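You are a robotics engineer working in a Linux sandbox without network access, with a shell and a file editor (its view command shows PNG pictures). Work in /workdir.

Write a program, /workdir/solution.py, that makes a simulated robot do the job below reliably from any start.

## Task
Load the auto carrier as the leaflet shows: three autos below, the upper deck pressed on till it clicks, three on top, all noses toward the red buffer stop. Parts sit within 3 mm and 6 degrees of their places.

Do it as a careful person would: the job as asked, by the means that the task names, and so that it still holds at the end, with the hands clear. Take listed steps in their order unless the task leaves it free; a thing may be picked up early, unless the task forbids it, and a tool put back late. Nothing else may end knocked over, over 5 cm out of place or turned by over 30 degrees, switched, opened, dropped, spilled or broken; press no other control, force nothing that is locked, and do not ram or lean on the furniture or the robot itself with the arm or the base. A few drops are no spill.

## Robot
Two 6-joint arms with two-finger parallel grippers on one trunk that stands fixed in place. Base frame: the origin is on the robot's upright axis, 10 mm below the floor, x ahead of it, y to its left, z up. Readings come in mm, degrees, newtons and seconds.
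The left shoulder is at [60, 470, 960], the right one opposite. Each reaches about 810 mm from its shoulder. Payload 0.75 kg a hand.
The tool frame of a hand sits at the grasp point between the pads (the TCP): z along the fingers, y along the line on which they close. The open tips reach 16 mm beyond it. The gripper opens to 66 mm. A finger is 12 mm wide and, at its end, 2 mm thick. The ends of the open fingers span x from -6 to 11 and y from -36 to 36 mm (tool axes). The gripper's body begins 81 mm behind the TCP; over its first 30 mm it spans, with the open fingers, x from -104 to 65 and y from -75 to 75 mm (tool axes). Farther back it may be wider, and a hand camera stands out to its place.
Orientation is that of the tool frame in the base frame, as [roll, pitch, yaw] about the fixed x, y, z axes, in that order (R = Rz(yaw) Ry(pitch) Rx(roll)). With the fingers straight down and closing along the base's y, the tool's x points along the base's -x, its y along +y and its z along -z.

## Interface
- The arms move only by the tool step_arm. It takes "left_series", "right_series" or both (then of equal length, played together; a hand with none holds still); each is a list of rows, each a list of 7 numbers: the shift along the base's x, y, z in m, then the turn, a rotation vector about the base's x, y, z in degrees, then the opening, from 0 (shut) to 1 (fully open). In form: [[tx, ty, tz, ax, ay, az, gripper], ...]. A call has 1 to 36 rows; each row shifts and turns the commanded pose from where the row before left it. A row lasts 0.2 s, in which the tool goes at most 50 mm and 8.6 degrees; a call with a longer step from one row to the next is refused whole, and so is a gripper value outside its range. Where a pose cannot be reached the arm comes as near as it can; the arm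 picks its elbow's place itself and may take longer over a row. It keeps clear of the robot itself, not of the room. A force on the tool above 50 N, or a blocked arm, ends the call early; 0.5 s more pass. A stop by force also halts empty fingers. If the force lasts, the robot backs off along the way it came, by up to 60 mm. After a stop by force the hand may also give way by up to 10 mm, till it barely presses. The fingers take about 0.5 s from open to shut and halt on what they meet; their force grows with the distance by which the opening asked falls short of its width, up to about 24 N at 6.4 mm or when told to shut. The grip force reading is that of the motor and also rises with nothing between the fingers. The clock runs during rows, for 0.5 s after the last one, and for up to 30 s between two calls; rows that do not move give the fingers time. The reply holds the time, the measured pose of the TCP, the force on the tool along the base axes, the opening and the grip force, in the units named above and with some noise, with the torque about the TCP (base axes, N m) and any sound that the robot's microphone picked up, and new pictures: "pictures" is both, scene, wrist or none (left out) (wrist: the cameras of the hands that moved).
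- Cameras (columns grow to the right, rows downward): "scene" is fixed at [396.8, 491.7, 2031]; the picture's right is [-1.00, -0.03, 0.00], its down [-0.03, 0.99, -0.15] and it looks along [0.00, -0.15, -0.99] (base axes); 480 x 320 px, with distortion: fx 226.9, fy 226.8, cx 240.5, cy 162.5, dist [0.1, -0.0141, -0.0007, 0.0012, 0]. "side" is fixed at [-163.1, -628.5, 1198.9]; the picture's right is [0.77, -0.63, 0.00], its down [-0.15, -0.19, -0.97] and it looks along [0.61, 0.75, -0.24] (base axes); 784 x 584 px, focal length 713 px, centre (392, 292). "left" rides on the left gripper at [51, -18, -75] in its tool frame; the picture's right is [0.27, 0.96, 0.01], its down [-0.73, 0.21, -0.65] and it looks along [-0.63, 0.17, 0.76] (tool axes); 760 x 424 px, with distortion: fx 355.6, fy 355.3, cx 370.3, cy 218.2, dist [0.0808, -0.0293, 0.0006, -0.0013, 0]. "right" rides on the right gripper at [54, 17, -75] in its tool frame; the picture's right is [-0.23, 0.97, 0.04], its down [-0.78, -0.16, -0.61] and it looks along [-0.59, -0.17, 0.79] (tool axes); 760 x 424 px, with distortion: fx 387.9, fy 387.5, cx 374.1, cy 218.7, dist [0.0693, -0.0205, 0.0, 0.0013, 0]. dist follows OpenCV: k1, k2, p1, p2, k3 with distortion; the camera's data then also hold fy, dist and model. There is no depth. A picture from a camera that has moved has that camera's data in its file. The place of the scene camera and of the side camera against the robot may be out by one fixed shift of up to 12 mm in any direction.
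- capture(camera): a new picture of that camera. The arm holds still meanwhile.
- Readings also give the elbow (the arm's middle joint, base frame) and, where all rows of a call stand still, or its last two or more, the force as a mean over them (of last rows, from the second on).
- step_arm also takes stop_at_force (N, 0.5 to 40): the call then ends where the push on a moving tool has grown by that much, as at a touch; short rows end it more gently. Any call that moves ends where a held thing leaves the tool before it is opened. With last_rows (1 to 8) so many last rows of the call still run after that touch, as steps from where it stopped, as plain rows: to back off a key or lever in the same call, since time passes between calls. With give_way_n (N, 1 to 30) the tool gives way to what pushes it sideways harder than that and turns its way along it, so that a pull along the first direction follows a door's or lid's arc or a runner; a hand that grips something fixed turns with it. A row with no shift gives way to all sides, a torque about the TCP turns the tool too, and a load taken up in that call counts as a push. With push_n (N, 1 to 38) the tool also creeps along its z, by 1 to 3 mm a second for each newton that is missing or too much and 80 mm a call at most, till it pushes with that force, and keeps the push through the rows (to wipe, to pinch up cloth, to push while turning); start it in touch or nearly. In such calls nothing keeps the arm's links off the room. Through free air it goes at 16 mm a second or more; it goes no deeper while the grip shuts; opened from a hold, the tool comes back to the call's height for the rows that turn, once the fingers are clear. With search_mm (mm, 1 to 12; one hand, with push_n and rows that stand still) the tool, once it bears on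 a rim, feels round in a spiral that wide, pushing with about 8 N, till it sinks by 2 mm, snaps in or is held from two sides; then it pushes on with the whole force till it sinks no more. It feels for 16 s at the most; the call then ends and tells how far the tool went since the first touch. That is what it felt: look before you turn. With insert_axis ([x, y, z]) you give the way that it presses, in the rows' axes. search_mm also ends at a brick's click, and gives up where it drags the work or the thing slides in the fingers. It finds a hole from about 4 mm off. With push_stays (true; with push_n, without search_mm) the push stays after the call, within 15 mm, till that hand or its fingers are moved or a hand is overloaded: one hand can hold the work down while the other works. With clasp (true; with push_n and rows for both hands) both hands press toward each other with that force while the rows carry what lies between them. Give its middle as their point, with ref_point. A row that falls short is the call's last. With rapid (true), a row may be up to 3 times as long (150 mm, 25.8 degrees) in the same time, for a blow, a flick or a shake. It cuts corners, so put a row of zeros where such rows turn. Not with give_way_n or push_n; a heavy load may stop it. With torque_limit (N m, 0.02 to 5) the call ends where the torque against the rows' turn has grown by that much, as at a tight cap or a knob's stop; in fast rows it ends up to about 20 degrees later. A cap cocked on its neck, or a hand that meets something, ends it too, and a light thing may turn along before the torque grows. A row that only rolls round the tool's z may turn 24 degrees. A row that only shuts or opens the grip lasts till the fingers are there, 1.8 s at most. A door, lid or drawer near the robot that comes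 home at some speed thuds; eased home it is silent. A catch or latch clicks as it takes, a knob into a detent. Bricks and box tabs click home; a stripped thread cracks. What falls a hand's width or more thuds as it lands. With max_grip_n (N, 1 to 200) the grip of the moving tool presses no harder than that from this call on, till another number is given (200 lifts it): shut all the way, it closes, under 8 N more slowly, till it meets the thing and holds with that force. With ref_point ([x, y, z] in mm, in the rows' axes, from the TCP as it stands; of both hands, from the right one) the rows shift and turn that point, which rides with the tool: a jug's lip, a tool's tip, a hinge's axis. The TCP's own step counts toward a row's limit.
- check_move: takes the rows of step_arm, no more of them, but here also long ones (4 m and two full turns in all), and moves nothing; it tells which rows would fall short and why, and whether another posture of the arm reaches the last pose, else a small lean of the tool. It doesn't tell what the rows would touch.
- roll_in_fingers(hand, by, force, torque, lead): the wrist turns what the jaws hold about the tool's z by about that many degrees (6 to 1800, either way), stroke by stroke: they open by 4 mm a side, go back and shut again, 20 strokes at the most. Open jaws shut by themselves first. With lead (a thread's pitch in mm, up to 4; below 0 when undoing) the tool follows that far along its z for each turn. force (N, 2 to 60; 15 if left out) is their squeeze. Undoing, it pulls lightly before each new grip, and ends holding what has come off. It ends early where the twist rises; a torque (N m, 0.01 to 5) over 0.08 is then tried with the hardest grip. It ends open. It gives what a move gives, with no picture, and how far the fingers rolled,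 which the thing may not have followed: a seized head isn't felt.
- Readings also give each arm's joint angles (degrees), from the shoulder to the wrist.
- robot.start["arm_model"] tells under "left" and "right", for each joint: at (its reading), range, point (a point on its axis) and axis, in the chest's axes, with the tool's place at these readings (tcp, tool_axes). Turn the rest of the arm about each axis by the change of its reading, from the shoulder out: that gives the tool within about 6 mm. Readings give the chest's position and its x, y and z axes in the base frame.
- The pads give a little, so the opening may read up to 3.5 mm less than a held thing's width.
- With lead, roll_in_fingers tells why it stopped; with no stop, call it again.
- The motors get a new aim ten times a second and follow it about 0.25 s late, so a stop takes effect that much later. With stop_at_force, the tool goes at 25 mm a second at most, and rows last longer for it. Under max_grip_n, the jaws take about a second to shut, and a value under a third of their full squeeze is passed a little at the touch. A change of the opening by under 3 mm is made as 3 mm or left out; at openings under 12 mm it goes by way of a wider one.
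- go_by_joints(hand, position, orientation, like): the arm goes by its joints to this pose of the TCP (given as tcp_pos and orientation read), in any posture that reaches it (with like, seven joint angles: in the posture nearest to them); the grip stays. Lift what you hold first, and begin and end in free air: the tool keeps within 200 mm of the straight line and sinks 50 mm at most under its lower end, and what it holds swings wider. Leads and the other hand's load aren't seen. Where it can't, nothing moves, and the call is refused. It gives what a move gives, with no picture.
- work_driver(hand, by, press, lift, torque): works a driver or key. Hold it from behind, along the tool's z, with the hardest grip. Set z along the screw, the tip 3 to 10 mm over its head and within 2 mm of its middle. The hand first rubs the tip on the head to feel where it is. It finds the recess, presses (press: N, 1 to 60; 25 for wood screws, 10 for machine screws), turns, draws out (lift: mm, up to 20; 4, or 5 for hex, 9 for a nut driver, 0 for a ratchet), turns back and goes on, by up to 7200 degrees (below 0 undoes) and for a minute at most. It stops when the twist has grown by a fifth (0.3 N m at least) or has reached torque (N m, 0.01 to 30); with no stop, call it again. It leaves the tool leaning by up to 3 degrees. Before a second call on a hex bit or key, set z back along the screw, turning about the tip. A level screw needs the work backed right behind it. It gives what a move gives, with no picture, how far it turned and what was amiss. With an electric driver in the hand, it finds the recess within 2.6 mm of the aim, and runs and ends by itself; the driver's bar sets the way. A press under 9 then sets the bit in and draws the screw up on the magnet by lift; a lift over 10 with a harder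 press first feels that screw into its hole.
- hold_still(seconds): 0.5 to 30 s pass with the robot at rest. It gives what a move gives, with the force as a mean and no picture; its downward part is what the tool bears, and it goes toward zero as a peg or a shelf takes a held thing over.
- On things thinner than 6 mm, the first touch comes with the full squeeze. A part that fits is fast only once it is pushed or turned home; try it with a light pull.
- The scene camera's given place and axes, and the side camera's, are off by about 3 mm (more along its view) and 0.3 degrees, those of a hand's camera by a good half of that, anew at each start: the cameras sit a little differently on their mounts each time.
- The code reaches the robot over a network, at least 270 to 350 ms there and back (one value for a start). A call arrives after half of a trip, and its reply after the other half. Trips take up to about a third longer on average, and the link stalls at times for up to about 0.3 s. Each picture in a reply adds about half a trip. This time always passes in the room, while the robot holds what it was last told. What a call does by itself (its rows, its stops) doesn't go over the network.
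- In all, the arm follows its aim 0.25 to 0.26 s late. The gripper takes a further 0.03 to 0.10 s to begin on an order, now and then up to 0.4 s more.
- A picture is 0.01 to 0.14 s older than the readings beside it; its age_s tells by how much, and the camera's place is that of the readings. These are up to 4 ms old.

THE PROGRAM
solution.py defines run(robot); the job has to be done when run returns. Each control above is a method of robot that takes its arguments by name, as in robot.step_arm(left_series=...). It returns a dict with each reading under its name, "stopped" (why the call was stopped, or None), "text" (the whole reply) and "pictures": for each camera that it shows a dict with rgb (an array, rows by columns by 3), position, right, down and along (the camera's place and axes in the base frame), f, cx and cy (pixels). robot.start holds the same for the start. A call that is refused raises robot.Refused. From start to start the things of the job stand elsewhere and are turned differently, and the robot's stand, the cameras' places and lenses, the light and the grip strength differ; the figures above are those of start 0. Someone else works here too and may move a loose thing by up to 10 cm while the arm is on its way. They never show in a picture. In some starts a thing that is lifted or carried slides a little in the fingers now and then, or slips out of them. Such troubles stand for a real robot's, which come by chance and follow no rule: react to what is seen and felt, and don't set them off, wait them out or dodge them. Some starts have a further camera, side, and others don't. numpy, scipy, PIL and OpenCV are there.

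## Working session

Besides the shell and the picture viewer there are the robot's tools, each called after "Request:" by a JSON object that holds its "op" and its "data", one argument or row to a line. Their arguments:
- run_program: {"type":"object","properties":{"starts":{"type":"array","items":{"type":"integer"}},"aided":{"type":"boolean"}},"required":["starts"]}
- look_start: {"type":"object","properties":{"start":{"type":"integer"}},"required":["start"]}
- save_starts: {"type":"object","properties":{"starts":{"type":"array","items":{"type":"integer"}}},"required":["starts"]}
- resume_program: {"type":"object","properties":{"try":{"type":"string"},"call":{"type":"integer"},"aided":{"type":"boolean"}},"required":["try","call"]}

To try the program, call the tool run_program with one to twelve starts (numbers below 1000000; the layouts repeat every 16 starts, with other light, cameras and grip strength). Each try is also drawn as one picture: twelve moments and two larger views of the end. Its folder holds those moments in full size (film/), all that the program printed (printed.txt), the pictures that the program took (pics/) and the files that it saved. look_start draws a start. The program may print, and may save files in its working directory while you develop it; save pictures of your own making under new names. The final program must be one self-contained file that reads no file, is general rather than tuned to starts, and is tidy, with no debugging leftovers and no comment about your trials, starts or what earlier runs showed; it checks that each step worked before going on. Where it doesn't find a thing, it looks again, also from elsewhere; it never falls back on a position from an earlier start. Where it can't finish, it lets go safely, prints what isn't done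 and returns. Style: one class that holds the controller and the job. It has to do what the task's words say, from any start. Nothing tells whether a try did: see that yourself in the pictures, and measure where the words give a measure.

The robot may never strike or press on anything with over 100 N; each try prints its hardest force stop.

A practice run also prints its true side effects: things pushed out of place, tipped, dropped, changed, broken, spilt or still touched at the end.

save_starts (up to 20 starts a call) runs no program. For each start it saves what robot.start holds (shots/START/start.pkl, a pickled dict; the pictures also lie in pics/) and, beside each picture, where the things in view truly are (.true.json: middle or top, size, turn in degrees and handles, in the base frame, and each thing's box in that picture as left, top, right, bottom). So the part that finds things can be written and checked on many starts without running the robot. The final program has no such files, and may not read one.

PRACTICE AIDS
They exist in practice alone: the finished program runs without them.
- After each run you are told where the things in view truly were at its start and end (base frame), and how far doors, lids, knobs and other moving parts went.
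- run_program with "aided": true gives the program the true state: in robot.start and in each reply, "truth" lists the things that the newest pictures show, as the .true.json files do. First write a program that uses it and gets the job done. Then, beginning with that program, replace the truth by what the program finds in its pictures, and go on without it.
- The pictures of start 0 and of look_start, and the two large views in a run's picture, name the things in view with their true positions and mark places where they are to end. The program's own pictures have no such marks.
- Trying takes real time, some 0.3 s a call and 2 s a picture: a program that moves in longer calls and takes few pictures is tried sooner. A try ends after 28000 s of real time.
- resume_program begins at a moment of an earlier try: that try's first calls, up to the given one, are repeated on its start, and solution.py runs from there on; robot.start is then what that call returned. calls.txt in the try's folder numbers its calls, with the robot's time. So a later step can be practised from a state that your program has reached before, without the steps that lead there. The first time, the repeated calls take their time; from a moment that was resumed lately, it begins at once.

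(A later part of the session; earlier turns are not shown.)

```bash
cd /workdir && ls && ls dev exp tools && wc -l dev/*.py && cat runs/031_start111/printed.txt | head -60
```

```text
__pycache__
dev
dev_016
dev_018
dev_019
dev_020
dev_021
dev_023
dev_024
dev_027
exp
pics
runs
shots
solution.py
start0
tools
view
dev:
arms.py
geom.py
head.py
job.py
leaflet.py
models.py
vision.py

exp:
all.py
deck1.py
deck2.py
drop.py
low.py
res93.py
sab.py
steep.py
survey.py

tools:
a1.py
a2.py
a3.py
ag.pkl
ag1.py
ag2.pkl
ag2.py
ag3.py
alias.py
base.py
bias.py
build.py
c1.py
c2.py
c3.py
col.pkl
col1.py
col2.py
d1.py
d2.py
d3.py
dv.py
ed.py
end.py
fake.py
fing.py
fing2.py
gr.py
h1.py
h2.py
hist.py
jt.py
jt2.py
jt3.py
jt4.py
jt5.py
jumps.py
keep.py
kin.pkl
kin1.py
kin2.py
kin3.py
lag.py
land.py
land2.py
land3.py
lay.py
leaf1.py
leaf2.py
logs.py
m1.py
m2.py
m3.py
m4.py
mk1.py
mk2.py
mont.py
mounts.pkl
n.sh
o8.pkl
obs.pkl
off.py
ortho.py
ov.sh
p1.py
p2.py
p3.py
p4.py
p5.py
p6.py
p7.py
p8.py
pmodels.py
q1.py
q2.py
q3.py
q4.py
refit.py
rel.py
replay.py
resume.py
s1.py
s2.py
s3.py
s4.py
s5.py
stand.py
stands.pkl
summ.py
sv.py
t1.py
tap.py
util.py
v1.py
val.json
  226 dev/arms.py
  113 dev/geom.py
   10 dev/head.py
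 1040 dev/job.py
  107 dev/leaflet.py
   90 dev/models.py
  281 dev/vision.py
 1867 total
Setback: the deck is not where it was put.
Setback: the deck is not to be seen.
Setback: something keeps the white coupe from its seat.
The carrier is loaded.
```

View /workdir/runs/031_start111/film.png

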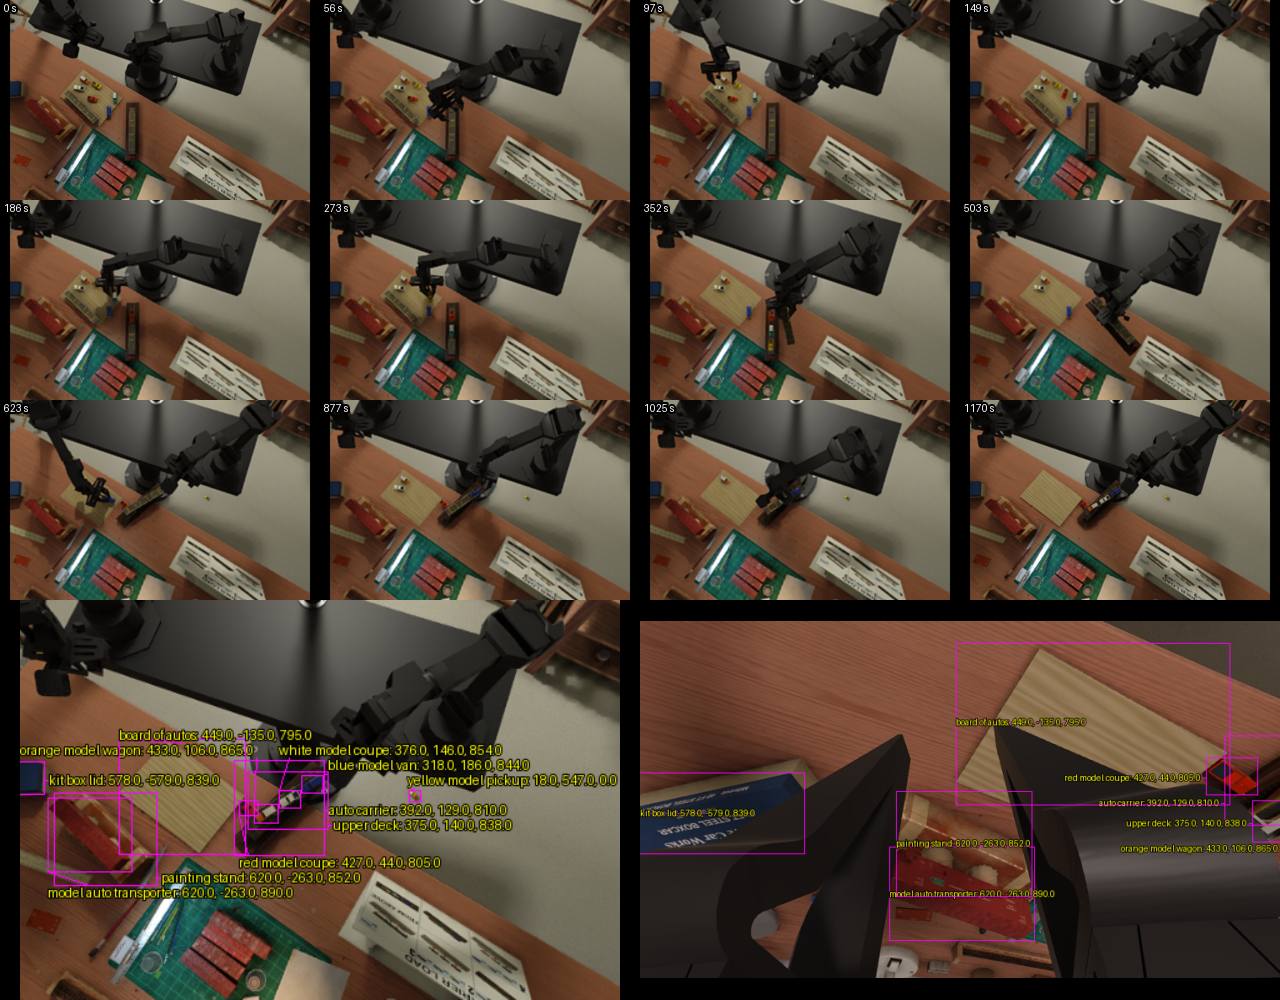

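```bash
cd /workdir && cat dev/job.py | head -420
```

```text
from arms import *
# ---- BEGIN
# --------------------------------------------------------------- the job

TROUBLES = (RuntimeError, ValueError, KeyError, cv2.error)
GRIP_FORCE = 18
GRIP_TOLERANCE = (2, 1.2, 1.3, 1.5, 2, 1.5)
# How high above its seat a part is aimed for its release, and how high the deck stands till it is pressed home.
HOVER, UNPRESSED = 3.5, 1.3
# By kind of part and the side that it lies on: where the fingertips go (y, z), the width between
# them, and the roll at which the part is put down. A fallen part tips on from that roll by itself.
GRASPS = {("auto", 0): (0, 2.5, 21.8, 0), ("auto", 90): (0, 9.6, 13.0, 37), ("auto", 180): (0, 6.8, 21.8, 124),
          ("deck", 0): (0, 15, 34.2, 0), ("deck", 90): (9, 21.5, 9.4, 28)}
# How far a touched part, and an auto that rides on it, may have moved: along and about the base's axes.
NUDGED, SHAKEN = (3, 3, 0.7, 0.4, 0.4, 1.5), (4, 4, 2, 6, 6, 6)
# With more of its paint around it, a fit is a patch of some larger thing. Wood is too like the other paints for that.
MOST_CAMOUFLAGE = {"red": 0.2, "teal": 0.12, "blue": 0.12}
PARKED = {"left": hand_pose((290, 300, 1100), -20), "right": hand_pose((290, -320, 1040), 20)}
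LEAFLET_VIEWS = [hand_pose((x, y, 1100), yaw, lean) for x, y, yaw, lean in (
    (290, 400, 50, -15), (270, 470, 35, -20), (280, 400, 75, -15), (240, 460, 60, -20),
    (280, 530, 10, -18), (330, 430, 25, -15), (300, 340, 55, -20))]
# The space behind the deck where other things may stand. The hands keep out of it.
CLUTTER = shape([("white", [(x, y - back, z) for x, y in ends
                            for back, z in ((0, 0), (0, 60), (28, 128), (240, 128), (240, 0))])
                 for ends in (((-200, -60), (200, -60)), ((-230, 10), (-100, -75)))])


class AutoLoader:
    """Drives both arms, keeps track of the parts and loads the carrier."""

    def __init__(self, robot):
        self.robot = robot
        self.left, self.right = self.arms = [new_arm(hand, robot.start) for hand in ("left", "right")]
        self.left.other, self.right.other = self.right, self.left
        self.scale = 1.0
        self.table = 800.0
        self.things = {}
        self.stays = []
        self.last_seen = {}
        self.order = []
        self.loaded = set()
        self.brought = None
        self.placed = []
        self.clicked = False
        self.upset = False
        self.setbacks = 0
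        self.fixtures = {}
        self.page = None
        self.ground = None
        self.take_readings(robot.start)

    # ------------------------------------------------------------ moving

    def take_readings(self, reply):
        for arm in self.arms:
            arm.joints = backward(arm, read_pose(reply, arm.hand), np.array(reply[arm.hand + "_joint angles"])[JOINTS])
            arm.width = reply[arm.hand + "_gripper_width"]
        self.clicked |= any(sound in str(reply.get("heard")) for sound in ("snap", "click"))
        for line in reply["text"].splitlines():  #DEV
            if not line.startswith(("left", "right", "chest", "time_s", "stopped")): note("text", line[:200])  #DEV

    def tool(self, arm):
        return forward(arm, arm.joints + arm.offsets)[0]

    def send(self, arm, steps, **options):
        """Run these shifts and turns of the command, up to a stop."""
        rows = []
        for step in steps:
            parts = 1 + int(max(norm(step[:3]) / 48, norm(step[3:]) / 8.5))
            rows += [[*(step[:3] / parts / 1000).tolist(), *(step[3:] / parts).tolist(),
                      float(arm.opening / OPEN)]] * parts
        for first in range(0, len(rows), 36):
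            reply = self.robot.step_arm(**{arm.hand + "_series": rows[first:first + 36]}, **options)
            self.take_readings(reply)
            if reply["stopped"]:
                note("stopped", reply["stopped"])  #DEV
                arm.command = command_for(arm, arm.joints, 0)
                doubt_play(arm)
                break
        if arm.held:
            self.put(arm.held, self.tool(arm) @ arm.hold)
            if arm.width < 4:
                name, arm.held = arm.held, None
                self.forget(name)
                self.last_seen[name][2, 3] = self.rest_height(name) + 35
                self.nudge("carrier")
                raise RuntimeError(f"the {title(name)} has slipped out of the fingers")
        return reply

    def drive(self, arm, *goals, pace=12, free=True, swing=60):
        """Take the tool through these true poses, leading each joint by its sag and dead band.

        No joint may turn by more than swing from one pose to the next.
        """
        way = [arm.joints + arm.offsets]
        for goal in goals:
            joints = posture(arm, goal)
            if joints is None or np.abs(joints - way[-1]).max() > swing:
                raise RuntimeError(f"the {arm.hand} arm does not reach {goal[:3, 3].round()}")
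            way += between(arm, way[-1], joints, pace)
        steps = []
        for a, b in zip(way, way[1:]):
            command = command_for(arm, b - arm.offsets, np.clip((b - a) / 0.1, -1, 1))
            steps.append(gap(arm.command, command))
            arm.command = command
        reply = self.send(arm, steps + [np.zeros(6)])
        if free and not reply["stopped"]:
            went = way[-1] - way[-2] if len(steps) > 3 else arm.joints + arm.offsets - way[0]
            learn_play(arm, went, np.abs(way[-1] - way[0])[1:5].max())
        note("drive", arm.hand, len(steps), goals[-1][:3, 3], "err", gap(goals[-1], self.tool(arm)))  #DEV
        return reply

    def settle(self, arm, goal, tolerance):
        """Bring the tool to within a tolerance (along and about its axes) of a goal close by; False if held back."""
        shortfall = np.zeros(3)
        for attempt in range(8):
            self.drive(arm, goal)
            miss = twist(inv(goal) @ self.tool(arm))
            if np.all(np.abs(miss) < np.multiply(tolerance, 1 + attempt / 6)):
                break
            shortfall += miss[:3]
            if norm(shortfall) > 12:
                self.relax(arm)
                doubt_play(arm)
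                return False
        return True

    def relax(self, arm):
        """Stop pressing on whatever the tool touches."""
        command = command_for(arm, arm.joints, 0)
        step, arm.command = gap(arm.command, command), command
        self.send(arm, [step / 2] * 2)

    def set_opening(self, arm, opening):
        arm.opening = opening
        self.send(arm, [np.zeros(6)] * (3 if opening else 6), max_grip_n=GRIP_FORCE)

    def bulk(self, name):
        return bulk(name, round(self.scale, 2))

    def room(self, body, T, spared, margin=0):
        """How far a body at pose T is from the fixtures and, less a margin, from all parts but one."""
        gaps = [distance(body, T, *fixture) for fixture in self.fixtures.values()]
        gaps += [distance(body, T, self.bulk(name), thing.pose) - margin
                 for name, thing in self.things.items() if name != spared]
        return min(gaps, default=np.inf)

    def apart(self, arm, hand, T):
        """How far an arm's hand at pose T is from the other hand."""
        return distance(hand, T, bulk("hand", OPEN), self.tool(arm.other))

    def passable(self, arm, route):
        """Whether the hand and its load keep clear of everything on the way through these poses."""
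        postures = [posture(arm, T) for T in route]
        if any(joints is None for joints in postures):
            return False
        hand = bulk("hand", round(max(arm.width, arm.opening)))
        bodies = [(hand, np.eye(4))] + ([(self.bulk(arm.held), arm.hold)] if arm.held else [])
        for first, last in zip(postures, postures[1:]):
            for joints in between(arm, first, last, 25):
                T = forward(arm, joints)[0]
                if self.apart(arm, hand, T) < 12 or any(
                        self.room(body, T @ U, arm.held, 15) < 0 or self.trespasses(body, T @ U) for body, U in bodies):
                    return False
        return True

    def outside(self, points):
        """How far these points lie outside the ground on which the job's parts were found."""
        return (points[..., :2] @ self.ground[:, :2].T + self.ground[:, 2]).max(-1)

    def trespasses(self, body, T):
        """Whether a body at pose T is low over the rest of the table, where other things stand."""
        points = apply(T, body.spots[::3])
        return self.ground is not None and np.any((self.outside(points) > 30) & (points[:, 2] < self.table + 75))

    def travel(self, arm, goal):
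        """Go up, across and down to a goal, by the lowest free way."""
        arm.parked = False
        here = self.tool(arm)
        for height in (50, 70, 90, 115, 150, 200, 250, 300):
            first, last = (raised(arm, T, self.table + height) for T in (here, goal))
            hub = (330, arm.points[1, 1] / 4, max(first[2, 3], last[2, 3]))
            for stops in ([], [(first[:3, 3], last)], [(last[:3, 3], first)], [(hub, first), (hub, last)]):
                route = [first, *(raised(arm, shift(*place) @ scaled(T, 0), 0) for place, T in stops), last]
                if self.passable(arm, route) and akin(arm, last, goal):
                    if self.drive(arm, *route, goal, pace=35, swing=360)["stopped"]:
                        raise RuntimeError(f"the {arm.hand} arm was stopped on its way")
                    return
        raise RuntimeError(f"the {arm.hand} hand has no free way")

    def park(self, arm):
        if not arm.parked and not arm.held:
            self.travel(arm, PARKED[arm.hand])
            arm.parked = True

    # ------------------------------------------------------------ seeing

    def snap(self, arm):
        """A new picture from a hand camera, with the fingers masked out."""
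        picture = self.robot.capture(camera=arm.hand)["pictures"][arm.hand]
        arm.joints = backward(arm, camera_pose(picture) @ inv(arm.mount), arm.joints)
        view = develop(picture)
        if arm.width > OPEN - 2 and len(arm.mount_errors) < 7:
            learn_mount(arm, view)
        view.arm, view.joints = arm, arm.joints
        view.pose, tool, _ = true_camera(arm, arm.joints)
        view.clear &= 1 - outline(view, fingers(arm.width), inv(view.pose) @ tool, 4)
        view.clear[:8] = 0
        view.fits = []  #DEV
        shot(view)  #DEV
        return view

    def in_view(self, view, T):
        """A pose in the base frame as one in the camera's frame and in the parts' nominal size."""
        return scaled(inv(view.pose) @ T, 1 / self.scale)

    def in_base(self, view, T):
        return view.pose @ scaled(T, self.scale)

    def rest_height(self, name):
        return self.table + (35.0 if name == "carrier" else 5.5) * self.scale

    def base(self, name):
        """The part with which one goes along once it is loaded."""
        return "carrier" if name in ["deck", *self.order[:3]] else "deck"

    def seat(self, name):
        """Where a part belongs, in the frame of its base."""
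        if name not in AUTOS:
            return np.eye(4)
        level, bay = divmod(self.order.index(name), 3)
        return scaled(shift(BAYS[bay], 0, level * DECK_FLOOR), self.scale)

    def riders(self, name, T):
        """The poses of the parts that are loaded on one at pose T."""
        return {rider: T @ self.seat(rider) for rider in self.loaded if self.base(rider) == name}

    def unhidden(self, view, name, T):
        """The pixels in which neither the fingers nor the other parts hide a part at pose T."""
        clear = view.clear.copy()
        own = outline(view, BODIES[name], self.in_view(view, T))
        poses = {other: thing.pose for other, thing in self.things.items() if other != name}
        for other, U in (poses | self.riders(name, T)).items():
            U = self.in_view(view, U)
            if U[2, 3] < 20:
                continue
            cover = outline(view, BODIES[other], U, 3)
            rows, columns = (a[::1 + len(a) // 100] for a in np.nonzero(own & cover))
            if len(rows):
                mine = cast(BODIES[name], *rays_through(view, self.in_view(view, T), columns, rows))[0]
                theirs = cast(BODIES[other], *rays_through(view, U, columns, rows))[0]
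                both = np.isfinite(mine + theirs)
                if 2 * (theirs < mine)[both].sum() > both.sum():
                    clear &= 1 - cover
        return clear

    def match(self, view, name, guess, doubt, clear, slack):
        """Fit a part to the picture from a guess that may be some slack (mm) off, and rate the fit."""
        guess = self.in_view(view, guess)
        reach = int(np.clip(slack * view.K[0, 0] / norm(guess[:3, 3]), 5, 26))
        found = fit(view, BODIES[name], guess, doubt, clear, (reach, reach // 2 + 2, 4, 3))
        found.paint = agreement(view, BODIES[name], found.pose, clear)
        found.shown = showing(view, BODIES[name], found.pose)
        found.score = found.share * found.paint * min(found.count / 50, 1)
        found.merit = found.score * found.count ** 0.5
        return found

    def search(self, view, name, radius, side):
        """Fits of a part, lying on this side, at its likeliest poses around the place where it was last seen."""
        if held := view.arm.held:
            cover = outline(view, BODIES[held], self.in_view(view, self.things[held].pose), 8)
            view = amended(view, clear=view.clear & (1 - cover))
        last = self.things[name].pose if name in self.things else self.last_seen[name]
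        heights = [last[2, 3]] + [self.rest_height(name)] * bool(abs(last[2, 3] - self.rest_height(name)) > 10)
        guesses = [guess for z in heights for guess in likely_poses(
            view, BODIES[name], np.append(last[:2, 3], z), radius, self.scale, 3 if side else 4, side)]

        def fitted(guess):
            if name in AUTOS:
                return self.match(view, name, guess, (6, 6, 12, 6, 6, 8), view.clear, 6)
            return self.match(view, name, guess, (12, 12, 15, 5, 5, 5), self.unhidden(view, name, guess), 10)

        if name in AUTOS:
            fits = [fitted(guess @ turn(z=flip)) for guess in guesses for flip in (0, 180)]
            fits = [found for found in fits
                    if found.score > 0.4 or camouflage(view, BODIES[name], found.pose) < MOST_CAMOUFLAGE.get(name, 1)]
        else:
            fits = [fitted(shift(*nearer * (view.pose - guess)[:3, 3]) @ facing(guess, last))
                    for guess in guesses for nearer in (-0.06, 0, 0.06)]
            fits.sort(key=lambda found: -found.merit)
            fits += [fitted(self.in_base(view, found.pose @ shift(bay))) for found in fits[:1] for bay in BAYS]
        lowest = self.rest_height(name) - (80 if self.ground is None else 22)
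        return [found for found in fits if found.shown > 0.55 and self.in_base(view, found.pose)[2, 3] > lowest]

    def sight(self, view, name, radius=0):
        """A part's pose by this picture, or None. With a radius, it is also sought that far from where it was.

        A fit at the expected pose is believed more readily than one elsewhere, and rules out
        those that differ from it mainly in depth.
        """
        thing, fits, confirmed = self.things.get(name), [], False
        if thing and showing(view, BODIES[name], self.in_view(view, thing.pose)) > (0.4 if name in AUTOS else 0.15):
            if self.ground is None:
                doubt, slack = (12, 12, 12, 4, 4, 4), 10
            else:
                doubt, slack = ((3, 3, 2, 4, 4, 4) if name in AUTOS else (2, 2, 1, 0.7, 0.7, 1.5)), 4
            mix_ups = [turn(z=180)] if name in AUTOS else [shift(bay * self.scale) for bay in BAYS if bay]
            guesses = [thing.pose] + [thing.pose @ mix_up for mix_up in mix_ups if radius]
            fits = [self.match(view, name, T, doubt, self.unhidden(view, name, T), slack) for T in guesses]
            if self.ground is not None and norm(gap(thing.pose, self.in_base(view, fits[0].pose))) < 9:
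                fits[0].score += 0.07
                confirmed = fits[0].score > 0.3
            fits[0].merit *= 1.15
        elif thing and self.ground is not None:
            return None
        if radius and not (fits and fits[0].score > 0.48):
            for side in (0, 90, 180) if self.upset and name != "carrier" else (0,):
                fits += self.search(view, name, radius, side)
        if confirmed:
            fits = [found for found in fits if not in_line(fits[0].pose, found.pose)]
        found = max(fits, key=lambda found: found.merit, default=None)
        self.fits = fits  #DEV
        if found: note("  see", name, len(fits), "%.2f %.2f %d" % (found.share, found.paint, found.count), gap(thing.pose, self.in_base(view, found.pose)) if thing else twist(self.in_base(view, found.pose))[:3].round(), side_of(self.in_base(view, found.pose)) or "")  #DEV
        if found: view.fits.append((name, found.pose))  #DEV
        if found is None or found.score < 0.25:
            return None
        self.enter(view, name, found)
        return self.in_base(view, found.pose)

    def forget(self, name):
        self.last_seen[name] = self.things.pop(name).pose.copy()

    def put(self, name, T, doubt=(100,) * 6):
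        """Note that a part has come to a new pose, give or take a doubt along and about the base's axes."""
        grounded = self.ground is None or name == "carrier"
        level = grounded or abs(T[2, 3] - self.rest_height(name)) < 9 and tilt(T) < 4
        self.things[name] = Record(name=name, pose=T, anchor=T, doubt=np.array(doubt), sightings=[],
                                   grounded=grounded, level=level)
        for rider, U in self.riders(name, T).items():
            self.put(rider, U, SHAKEN if rider in AUTOS else NUDGED)

    def nudge(self, name):
        """Note that a part and its load may have been shifted a little."""
        if name in self.things:
            self.put(name, self.things[name].pose, NUDGED)

    def enter(self, view, name, found):
        """Add a fit to the sightings of a part. If it does not agree with them, the part has moved."""
        wobble = inv(axes(found.pose)) @ lever(found.pose[:3, 3]) * np.repeat([0.3, 0.2], 3)
        spread = (12 if name == "carrier" else 3) * inv(found.info + 1e-3 * np.eye(6)) + wobble @ wobble.T
        sighting = Record(arm=view.arm, joints=view.joints, eye=view.pose[:3, 3], pose=found.pose,
                          weight=np.linalg.cholesky(inv(spread)).T, misfit=0.0)
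        T = self.in_base(view, found.pose)
        leap = 60 if self.ground is None else 20 if name == "carrier" else 8
        if name not in self.things or np.abs(gap(self.things[name].pose, T)).max() > leap:
            self.put(name, T)
        thing = self.things[name]
        if not thing.sightings:
            self.stays.append(thing)
        thing.sightings.append(sighting)
        self.adjust()
        view.pose = true_camera(view.arm, view.joints)[0]
        if sighting.misfit > 12: note("  misfit", name, sighting.misfit)  #DEV
        if sighting.misfit > 40 and len(thing.sightings) > 1 and found.shown > 0.5 * (name not in AUTOS):
            thing.sightings.pop()
            self.put(name, T)
            self.enter(view, name, found)

    def adjust(self):
        """Refine the arms' errors, the parts' size, the table's height and all poses from all sightings."""
        size = 14 + 6 * len(self.stays)
        for sweep in range(8):
            H, g = np.zeros((size, size)), np.zeros(size)

            def add(index, J, residual, trust=1.0):
                H[np.ix_(index, index)] += trust * J.T @ J
                g[index] -= trust * J.T @ residual

            add([12, 13], np.diag([1 / 0.06, 1 / 20]), [(self.scale - 1) / 0.06, (self.table - 800) / 20])
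            for k, arm in enumerate(self.arms):
                at_work = forward(arm, np.array([35, 35, 70, 0, 75, 0]))[1][:3] / 8
                J = np.vstack([np.eye(6) / 3, at_work])
                add(6 * k + np.arange(6), J, J @ arm.offsets)
            for k, stay in enumerate(self.stays):
                own = 14 + 6 * k + np.arange(6)
                add(own, np.diag(1 / stay.doubt), gap(stay.anchor, stay.pose) / stay.doubt)
                if stay.level:
                    slant = np.degrees([-stay.pose[1, 2], stay.pose[0, 2]]) / 0.7
                    add(own[3:5], np.eye(2) / 0.7, slant, 1 / (1 + slant @ slant / 4))
                if stay.grounded:
                    above = (stay.pose[2, 3] - self.rest_height(stay.name)) / 2
                    add([own[2], 13], np.array([[0.5, -0.5]]), [above], 1 / (1 + above ** 2 / 4))
                for seen in stay.sightings:
                    camera, tool, J = true_camera(seen.arm, seen.joints)
                    T = camera @ scaled(seen.pose, self.scale)
                    ray = T[:3, 3] - camera[:3, 3]
                    weight = seen.weight @ axes(T).T
                    J = np.c_[lever(T[:3, 3] - tool[:3, 3]) @ J, np.r_[ray / self.scale, 0, 0, 0], -np.eye(6)]
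                    residual = weight @ gap(stay.pose, T)
                    seen.misfit = residual @ residual if sweep else seen.misfit
                    add(np.r_[6 * (seen.arm is self.right) + np.arange(6), 12, own], weight @ J, residual,
                        1 / (1 + seen.misfit / 12))
            step = np.linalg.solve(H, g)
            self.left.offsets += step[:6]
            self.right.offsets += step[6:12]
            self.scale += step[12]
            self.table += step[13]
            for stay, change in zip(self.stays, step[14:].reshape(-1, 6)):
                stay.pose = moved(stay.pose, change)
            if sweep and np.abs(step).max() < 0.1:
                break
        self.sd = np.sqrt(np.diag(inv(H)))  #DEV

    def spots(self, *names):
        """Points all over these parts."""
        return np.vstack([apply(self.things[name].pose, self.bulk(name).spots) for name in names])

    def vantage(self, arm, points, choices):
        """A picture of these points from the best of some (cost, pose) choices, where the hand hides few of them."""
        self.park(arm.other)
```

```bash
cd /workdir && sed -n 420,760p dev/job.py
```

```text
        self.park(arm.other)
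        lens, eye, hand = arm.lens, inv(arm.true_mount), bulk("hand", OPEN)
        clear = lens.clear & (1 - outline(lens, fingers(arm.width if arm.held else OPEN), eye))
        if arm.held:
            clear &= 1 - outline(lens, self.bulk(arm.held), eye @ arm.hold)
        clear = cv2.erode(clear, np.ones((21, 21)), borderValue=0)
        rated = []
        for cost, T in choices:
            within = raised(arm, T, 0)
            hidden = 1 - sample(clear, project(lens, apply(eye @ inv(within), points))[None]).mean()
            rated.append((cost + 15 * hidden + norm(gap(T, within)) / 60, within))
        for _, goal in sorted(rated, key=lambda choice: choice[0]):
            if posture(arm, goal, roomy=True) is not None and self.room(hand, goal, arm.held) > 22:
                self.open_wide(arm)
                self.travel(arm, goal)
                return self.snap(arm)
        raise RuntimeError(f"the {arm.hand} camera cannot be brought over {points.mean(0).round()}")

    def look(self, arm, points, away, taken):
        """A picture of these points from this far away, from a side unlike those of the pictures taken."""
        here, eye, choices = self.tool(arm), arm.mount[:3, 3], []
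        aims = [(19, -2.5 * eye[1], 0), (12, -4.5 * eye[1], 0)] if arm.held else [(9, 0, 0), (20, 0, 0)]
        for yaw, lean, roll, ray in product(range(0, 360, 15), (5, 25), (0, -15, 15), TIP + aims - eye):
            T = turn(z=yaw) @ turn(x=roll) @ hand_pose((0, 0, 0), 0, lean)
            T = shift(*points.mean(0) - apply(T, eye + away * ray / norm(ray))) @ T
            alike = sum(np.exp(-(norm(gap(view.pose, T @ arm.mount)[3:]) / 60) ** 2) for view in taken)
            choices.append((norm(gap(here, T)[3:]) / 150 + 3 * alike + abs(roll) / 30, T))
        taken.append(self.vantage(arm, points, choices))
        return taken[-1]

    def open_wide(self, arm):
        """Lift the fingers clear of the parts, and have them open on their next move."""
        T = self.tool(arm)
        if arm.held:
            return
        if arm.opening < OPEN and self.room(bulk("hand", OPEN), T, None) < 10:
            self.drive(arm, raised(arm, T, tips(T)[2] + 30), pace=35)
        arm.opening = OPEN

    def locate(self, name):
        """A part's pose. If it is not known, look for it where it was, and then all over the table."""
        views, last = [], self.last_seen[name]
        for x, y in [last[:2, 3]] * 3 + [(440, -250), (440, 0), (440, 250)]:
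            if name not in self.things:
                self.last_seen[name] = shift(x, y, last[2, 3]) @ scaled(last, 0)
                arm = self.left if y > 40 or self.left.held else self.right
                area = [apply(self.last_seen[name], self.bulk(name).spots[::8]), around((x, y, last[2, 3]), 70)]
                self.sight(self.look(arm, np.vstack(area), 270 if name in AUTOS else 340, views), name, 220)
        if name not in self.things:
            self.last_seen[name] = last
            raise RuntimeError(f"the {title(name)} is not to be seen")
        return self.things[name].pose

    # --------------------------------------------------------- surveying

    def read_leaflet(self):
        """The autos in the leaflet's order: below and then on top, each from the rear to the buffer stop."""
        arm, costs = self.left, np.zeros((6, 6))
        orders = np.array(list(permutations(range(6))))
        self.drive(arm, raised(arm, self.tool(arm), 1100), pace=35)
        for goal in LEAFLET_VIEWS:
            self.drive(arm, goal, pace=35, swing=360)
            view = self.snap(arm)
            H = find_page(view)
            if H is None:
                continue
            self.page = Record(joints=view.joints, pose=page_pose(view, H)[0])
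            for bay, cost in drawn_autos(view, H):
                costs[bay] += cost
            totals = costs[range(6), orders].sum(1)
            best, second = np.argsort(totals)[:2]
            note("leaflet", orders[best], totals[best], totals[second])  #DEV
            if totals[second] - totals[best] > 18:
                self.fence_leaflet()
                return [list(AUTOS)[k] for k in orders[best]]
        raise RuntimeError("the leaflet cannot be read")

    def fence_leaflet(self):
        """Keep the hands out of a margin around the leaflet, which stands on the table like a tent."""
        camera = true_camera(self.left, self.page.joints)[0]
        foot = apply(camera @ self.page.pose, (PAGE[0] / 2, PAGE[1], 0))
        size = np.clip((self.table - camera[2, 3]) / (foot[2] - camera[2, 3]), 0.95, 1.05)
        page = camera @ scaled(self.page.pose, size)
        ridge = apply(page, (size * PAGE[0] / 2, 0, 0))
        depth, height = size * PAGE[1] * np.sin(np.radians([PAGE_LEAN, 90 - PAGE_LEAN]))
        profile = [(-18, 15), (18, 15), (55, -height), (-depth - 25, -height)]
        tent = [(side * (size * PAGE[0] / 2 + 15), y, z) for side in (1, -1) for y, z in profile]
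        self.fixtures["leaflet"] = shape([("white", tent)]), pose(ridge, (0, 0, heading(page)))

    def survey(self, arm, names, centre):
        """Find these parts, and look at them from enough sides to learn the arm's errors."""
        views = []
        for count in range(10):
            known = [name for name in names if name in self.things]
            middle = self.spots(*known).mean(0) if known else np.append(centre, self.rest_height(names[0]))
            if known == names:
                view = self.look(arm, self.spots(*names), 290, views)
            else:
                view = self.look(arm, around(middle, 100), 350, views)
            for name in names:
                self.last_seen[name] = shift(*middle[:2], self.rest_height(name))
                self.sight(view, name, 260)
            self.fence_leaflet()
            self.upset |= count > 4
            note("survey", arm.offsets, np.median(arm.mount_errors, 0)[:3], self.scale, self.table)  #DEV
            if count >= 3 and all(name in self.things and len(self.things[name].sightings) > (len(names) == 1) + 1
                                  for name in names):
                return views
        missing = [title(name) for name in names if name not in self.things]
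        if missing:
            raise RuntimeError("not to be seen: " + ", ".join(missing))
        return views

    def buffer_redness(self, views, T):
        """How red the pictures are where the buffer stop would be with the carrier at pose T."""
        beam = np.array([(131.3, y, 1.4) for y in range(-12, 13, 2)])
        values = []
        for view in views:
            pixels = project(view, apply(self.in_view(view, T), beam))[None]
            values += list(tone(sample(view.smooth, pixels))[sample(view.clear, pixels) > 0, 0])
        note("redness", len(values), np.mean(values or [0.0]))  #DEV
        return np.mean(values + [0.65] * 3)

    def survey_table(self):
        """Find all parts, then fit them afresh in all pictures with what has been learnt of the arms."""
        views = self.survey(self.left, ["carrier"], (460, 250)) + self.survey(self.right, ["deck", *AUTOS], (450, -110))
        for view in views:
            view.pose = true_camera(view.arm, view.joints)[0]
        carrier = self.things["carrier"]
        carrier.pose = max((carrier.pose, carrier.pose @ turn(z=180)), key=lambda T: self.buffer_redness(views, T))
        self.put("carrier", carrier.pose)
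        for view, name in product(views, self.things):
            wanted = name == "carrier" or view.arm is self.left
            if wanted and showing(view, BODIES[name], self.in_view(view, self.things[name].pose)) > 0.6:
                self.sight(view, name)
        self.stays = [stay for stay in self.stays if stay is not carrier]
        self.adjust()
        self.fence_leaflet()
        self.ground = ConvexHull(self.spots(*self.things)[:, :2]).equations
        self.fixtures["clutter"] = CLUTTER, facing(self.things["deck"].pose, turn(z=90))

    # ---------------------------------------------------------- planning

    def side(self, name):
        """The side on which a part lies, or lay when it was taken up."""
        return next((arm.job.side for arm in self.arms if arm.held == name), side_of(self.things[name].pose))

    def grips(self, name, side=0, offsets=None, leans=range(-25, 36, 5)):
        """Ways to hold a part, as jobs that lead nowhere yet. A grip is the tool's pose in the part's frame.

        After repeated setbacks the costs are shuffled, so that other ways get their turn.
        """
        kind, pitch, lifts = ("auto", 8, (0, 3)) if name in AUTOS else (name, 18, (0,))
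        if (kind, abs(side)) not in GRASPS:
            return []
        y, z, width, edge = GRASPS[kind, abs(side)]
        middle = scaled(pose((0, y * np.sign(side), z), (-side, 0, 0)), self.scale)
        if side:
            offsets, leans, lifts = [0], range(-20, 21, 5), (0,)
        jobs, chance = [], np.random.default_rng(self.setbacks)
        for flip, lean, offset, margin, lift in product(
                (180, 0), leans, offsets or pitch * np.arange(-2, 3), (13, 7), lifts):
            cost = ((lean - 10) / 20) ** 2 + (offset / pitch) ** 2 * (not offsets)
            cost += 3 * (chance.random() * self.setbacks > 1)
            jobs.append(Record(cost=cost + 0.3 * (flip == 0) + 2 * (margin < 10) + 2 * lift, side=side, lift=lift,
                               grip=middle @ hand_pose((offset, 0, 0), flip, lean), edge=edge * np.sign(side),
                               width=width * self.scale, opening=round(width * self.scale) + margin, poses=[]))
        return jobs

    def rolled(self, name, job, T, roll):
        """The part's pose and the grip on it, if the hand is rolled about the part's length at pose T.

        Where the part is taken, the hand alone is rolled, and its fingers keep clear of the ground.
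        Later the part rolls with it.
        """
        if job.poses:
            return shift(z=abs(np.radians(roll)) * job.width / 2) @ T @ turn(x=roll), job.grip
        up = turn(x=job.side)[2, :3]
        pivot = shift(*tips(job.grip) + (4 if name in AUTOS else 7) * up)
        grip = pivot @ turn(x=roll) @ inv(pivot) @ job.grip
        for up in (up, T[2, :3]):
            ground = self.scale * (BODIES[name].spots @ up).min()
            lowest = (apply(grip, bulk("hand", job.opening).spots) @ up).min()
            grip = shift(*up * max(ground + 2 + job.lift - lowest, 0)) @ grip
        return T, grip

    def stance(self, arm, name, job, T, limit):
        """A job continued to the part's pose T with the best roll about its length, or None."""
        rolls = np.array([0] if job.side and job.poses else [0, 2, -2, 4, -4, 8, -8, 12, -12, 16, -16, 20, -20])
        wrist = apply(job.grip, (0, 0, -WRIST))
        wrists = apply(T, Rotation.from_euler("x", rolls[:, None], degrees=True).apply(wrist))
        reach = norm(wrists + (0, 0, 30) - arm.points[1])
        costs = job.cost + (rolls / (3 if job.poses or job.side else 5)) ** 2 + (np.maximum(reach - 520, 0) / 45) ** 2
        hand, best = bulk("hand", job.opening), None
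        for cost, roll in sorted(zip(costs[reach < REACH - 4], rolls[reach < REACH - 4])):
            if cost >= limit:
                break
            U, grip = self.rolled(name, job, T, roll)
            if posture(arm, U @ grip, roomy=True) is None or arm.other.held and self.apart(arm, hand, U @ grip) < 20:
                continue
            cost += max(3 - self.room(hand, U @ grip, name), 0) ** 2
            if cost < limit:
                limit, best = cost, amended(job, cost=cost, grip=grip, poses=job.poses + [U])
                best.roll = getattr(job, "roll", ()) + (int(roll),)  #DEV
        return best

    def plan(self, arm, name, jobs, poses, limit=60, span=0):
        """These jobs, each continued to one of these poses: the best one, and then those within a span of it."""
        plans = []
        for job, T in product(sorted(jobs, key=lambda job: job.cost), poses):
            if job.cost < limit and (job := self.stance(arm, name, job, T, limit)):
                plans.append(job)
                limit = min(limit, job.cost + span)
        return sorted((job for job in plans if job.cost <= limit), key=lambda job: job.cost)

    def takes(self, arm, name, grips=None):
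        """The ways in which an arm can take a part where it is, or the one in which it holds it."""
        source = self.things[name].pose
        if arm.held:
            return [amended(arm.job, cost=0, grip=inv(arm.hold), poses=[source])]
        return self.plan(arm, name, grips or self.grips(name, self.side(name)), [source], span=8)

    def free_spots(self, arm, name):
        """Poses for a part on the ground between the arms, each with its cost: the even and central ones first."""
        middle = np.array([400, -10, self.table + 3])
        view = self.look(arm, around(middle, 90), 330, [])
        for other in self.things.keys() & AUTOS.keys() - self.loaded - {arm.held}:
            self.sight(view, other, 130 * (other == name))
        grid, pixels = plan_view(view, middle, 200, 2)
        tones = cv2.GaussianBlur(tone(sample(view.smooth, pixels)) * STRESS, (0, 0), 1.5)
        rough = norm(cv2.morphologyEx(tones, cv2.MORPH_GRADIENT, np.ones((3, 3))))
        rough[sample(view.clear, pixels) == 0] = 0.3
        rough += np.maximum(self.outside(grid) - 20, 0) / (1 if name in AUTOS else 70)
        self.rough = rough  #DEV
        spots, half = [], 20 if name in AUTOS else 58
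        for yaw in range(0, 180, 30):
            footprint = np.zeros((2 * half + 1,) * 2, np.uint8)
            cv2.fillConvexPoly(footprint, np.int32(cv2.boxPoints(((half, half), (2 * half - 6, 22), yaw)).round()), 1)
            costs = 25 * cv2.dilate(rough, footprint)[::6, ::6] + (norm(grid[::6, ::6] - middle) / 150) ** 2
            spots += [(cost, *place[:2], yaw) for cost, place in zip(costs.flat, grid[::6, ::6].reshape(-1, 3))]
        spots, chosen = np.array(sorted(spots)), []
        while len(spots) and spots[0, 0] < 30 and len(chosen) < 160:
            cost, x, y, yaw = spots[0]
            spot = pose((x, y, middle[2]), (0, 0, yaw))
            free = self.outside(spot[:3, 3]) < 0 and self.room(self.bulk(name), spot, name) > 16
            chosen += [(cost, spot), (cost, spot @ turn(z=180))] * bool(free)
            spots = spots[norm(spots[:, 1:] - spots[0, 1:]) > 28 * free]
        return chosen

    def plan_relay(self, arm, name, target):
        """How an arm can put a part on a spot where it rights itself, or from which the left arm can load it."""
        spots = self.free_spots(arm, name)
        takes, gives = self.takes(arm, name), self.plan(self.left, name, self.grips(name), [target], span=5)
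        best, limit = [], 80
        for count, (cost, spot) in enumerate(spots):
            if not (takes and gives) or cost > limit or best and count > 30:
                break
            if takes[0].side:
                spot = spot @ scaled(lying(BODIES[name], takes[0].edge), self.scale)
            elif onward := self.plan(self.left, name, gives, [spot], gives[0].cost + 4 + 2 * self.setbacks):
                cost += 2 * onward[0].cost
            else:
                continue
            for job in self.plan(arm, name, takes, [spot], limit - cost):
                best, limit = [job], job.cost + cost
                note("  relay", count, spot[:2, 3], heading(spot), cost, job.cost)  #DEV
        return best

    def plan_handover(self):
        """How the right arm can take the deck by one end and hold it out to the left one."""
        source = self.things["deck"].pose
        end = -np.sign(source[1, 0])
        grips = [job for job in self.grips("deck", 0, [70 * end], range(-35, 36, 5)) if -end * job.grip[0, 2] > 0.3]
        takes = self.takes(self.right, "deck", grips)
        for height in (45, 60, 80):
            spots = [pose((x, y, self.table + height), (0, 0, -90 * end)) for x in (400, 440) for y in (0, 30)]
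            spots = [spot for spot in spots if self.room(self.bulk("deck"), spot, "deck") > 18]
            if jobs := self.plan(self.right, "deck", takes, spots):
                return jobs
        return []

    # ---------------------------------------------------------- handling

    def pick(self, arm, name, job):
        """Take hold of a part as planned, looking at it again on the way down.

        If the fingers meet the ground early, the part lies that much higher than it looked.
        """
        note("pick", arm.hand, name, job.cost, "side", job.side, "roll", job.roll, tips(job.grip), "lean", np.degrees(np.arcsin(job.grip[2, 0])), job.opening)  #DEV

        def above(T, height):
            return shift(z=height) @ T @ job.grip

        def look_again(T, radius, slack):
            if self.sight(self.snap(arm), name, radius) is None:
                self.forget(name)
            elif np.abs(gap(T, self.things[name].pose)).max() < slack:
                return self.things[name].pose
            raise RuntimeError(f"the {title(name)} is not where it was")

        self.park(arm.other)
        self.open_wide(arm)
        self.travel(arm, above(job.poses[0], 45))
        T = look_again(job.poses[0], 150, 20)
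        arm.opening = job.opening
        self.drive(arm, above(T, 22))
        T = look_again(T, 70, 8)
        self.drive(arm, above(T, 6))
        if not self.settle(arm, above(T, 0), GRIP_TOLERANCE):
            T = shift(z=np.clip(gap(above(T, -2), self.tool(arm))[2], 0, 7)) @ T
            if not self.settle(arm, above(T, 0), GRIP_TOLERANCE):
                raise RuntimeError(f"something keeps the fingers from the {title(name)}")
        arm.hold = inv(self.tool(arm)) @ T
        arm.hold[1, 3] -= apply(arm.hold, tips(job.grip))[1]
        self.set_opening(arm, 0)
        note("gripped", arm.width, job.width, tips(inv(arm.hold)))  #DEV
        if not -6 < arm.width - job.width < 1 + 3 * bool(job.side):
            self.set_opening(arm, min(max(arm.width + 8, job.opening), OPEN))
            raise RuntimeError(f"the fingers missed the {title(name)}")
        arm.held, arm.job = name, job
        self.loaded.discard(name)
        if arm.other.held:
            self.relax(arm.other)
            self.let_go(arm.other)
            self.park(arm.other)

    def check_hold(self, view):
        """Measure how the part sits in the fingers. That it has slid is believed only of a much better fit."""
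        arm = view.arm
        T = true_camera(arm, view.joints)[1] @ arm.hold
        doubt, trust = ((3, 1, 0.4, 0.6, 0.6, 2), 1.5) if arm.held in AUTOS else ((3, 1, 2, 3, 5, 2), 1.1)
        fits = [self.match(view, arm.held, T, doubt, view.clear, 3)]
        fits[0].merit *= trust
        if fits[0].score * trust < 0.4:
            fits += [self.match(view, arm.held, T @ pose((x, 0, z), (0, pitch, 0)), (5, 1, 3, 3, 8, 2), view.clear, 5)
                     for x, z, pitch in product((-8, 0, 8), (0, -3), (-12, 0, 12))]
        found = max(fits, key=lambda found: found.merit)
        view.fits.append((arm.held, found.pose))  #DEV
        change = inv(T) @ self.in_base(view, found.pose)
        note("  hold", len(fits), "%.2f %.2f %d" % (found.share, found.paint, found.count), twist(change))  #DEV
        if found.score > 0.2:
```

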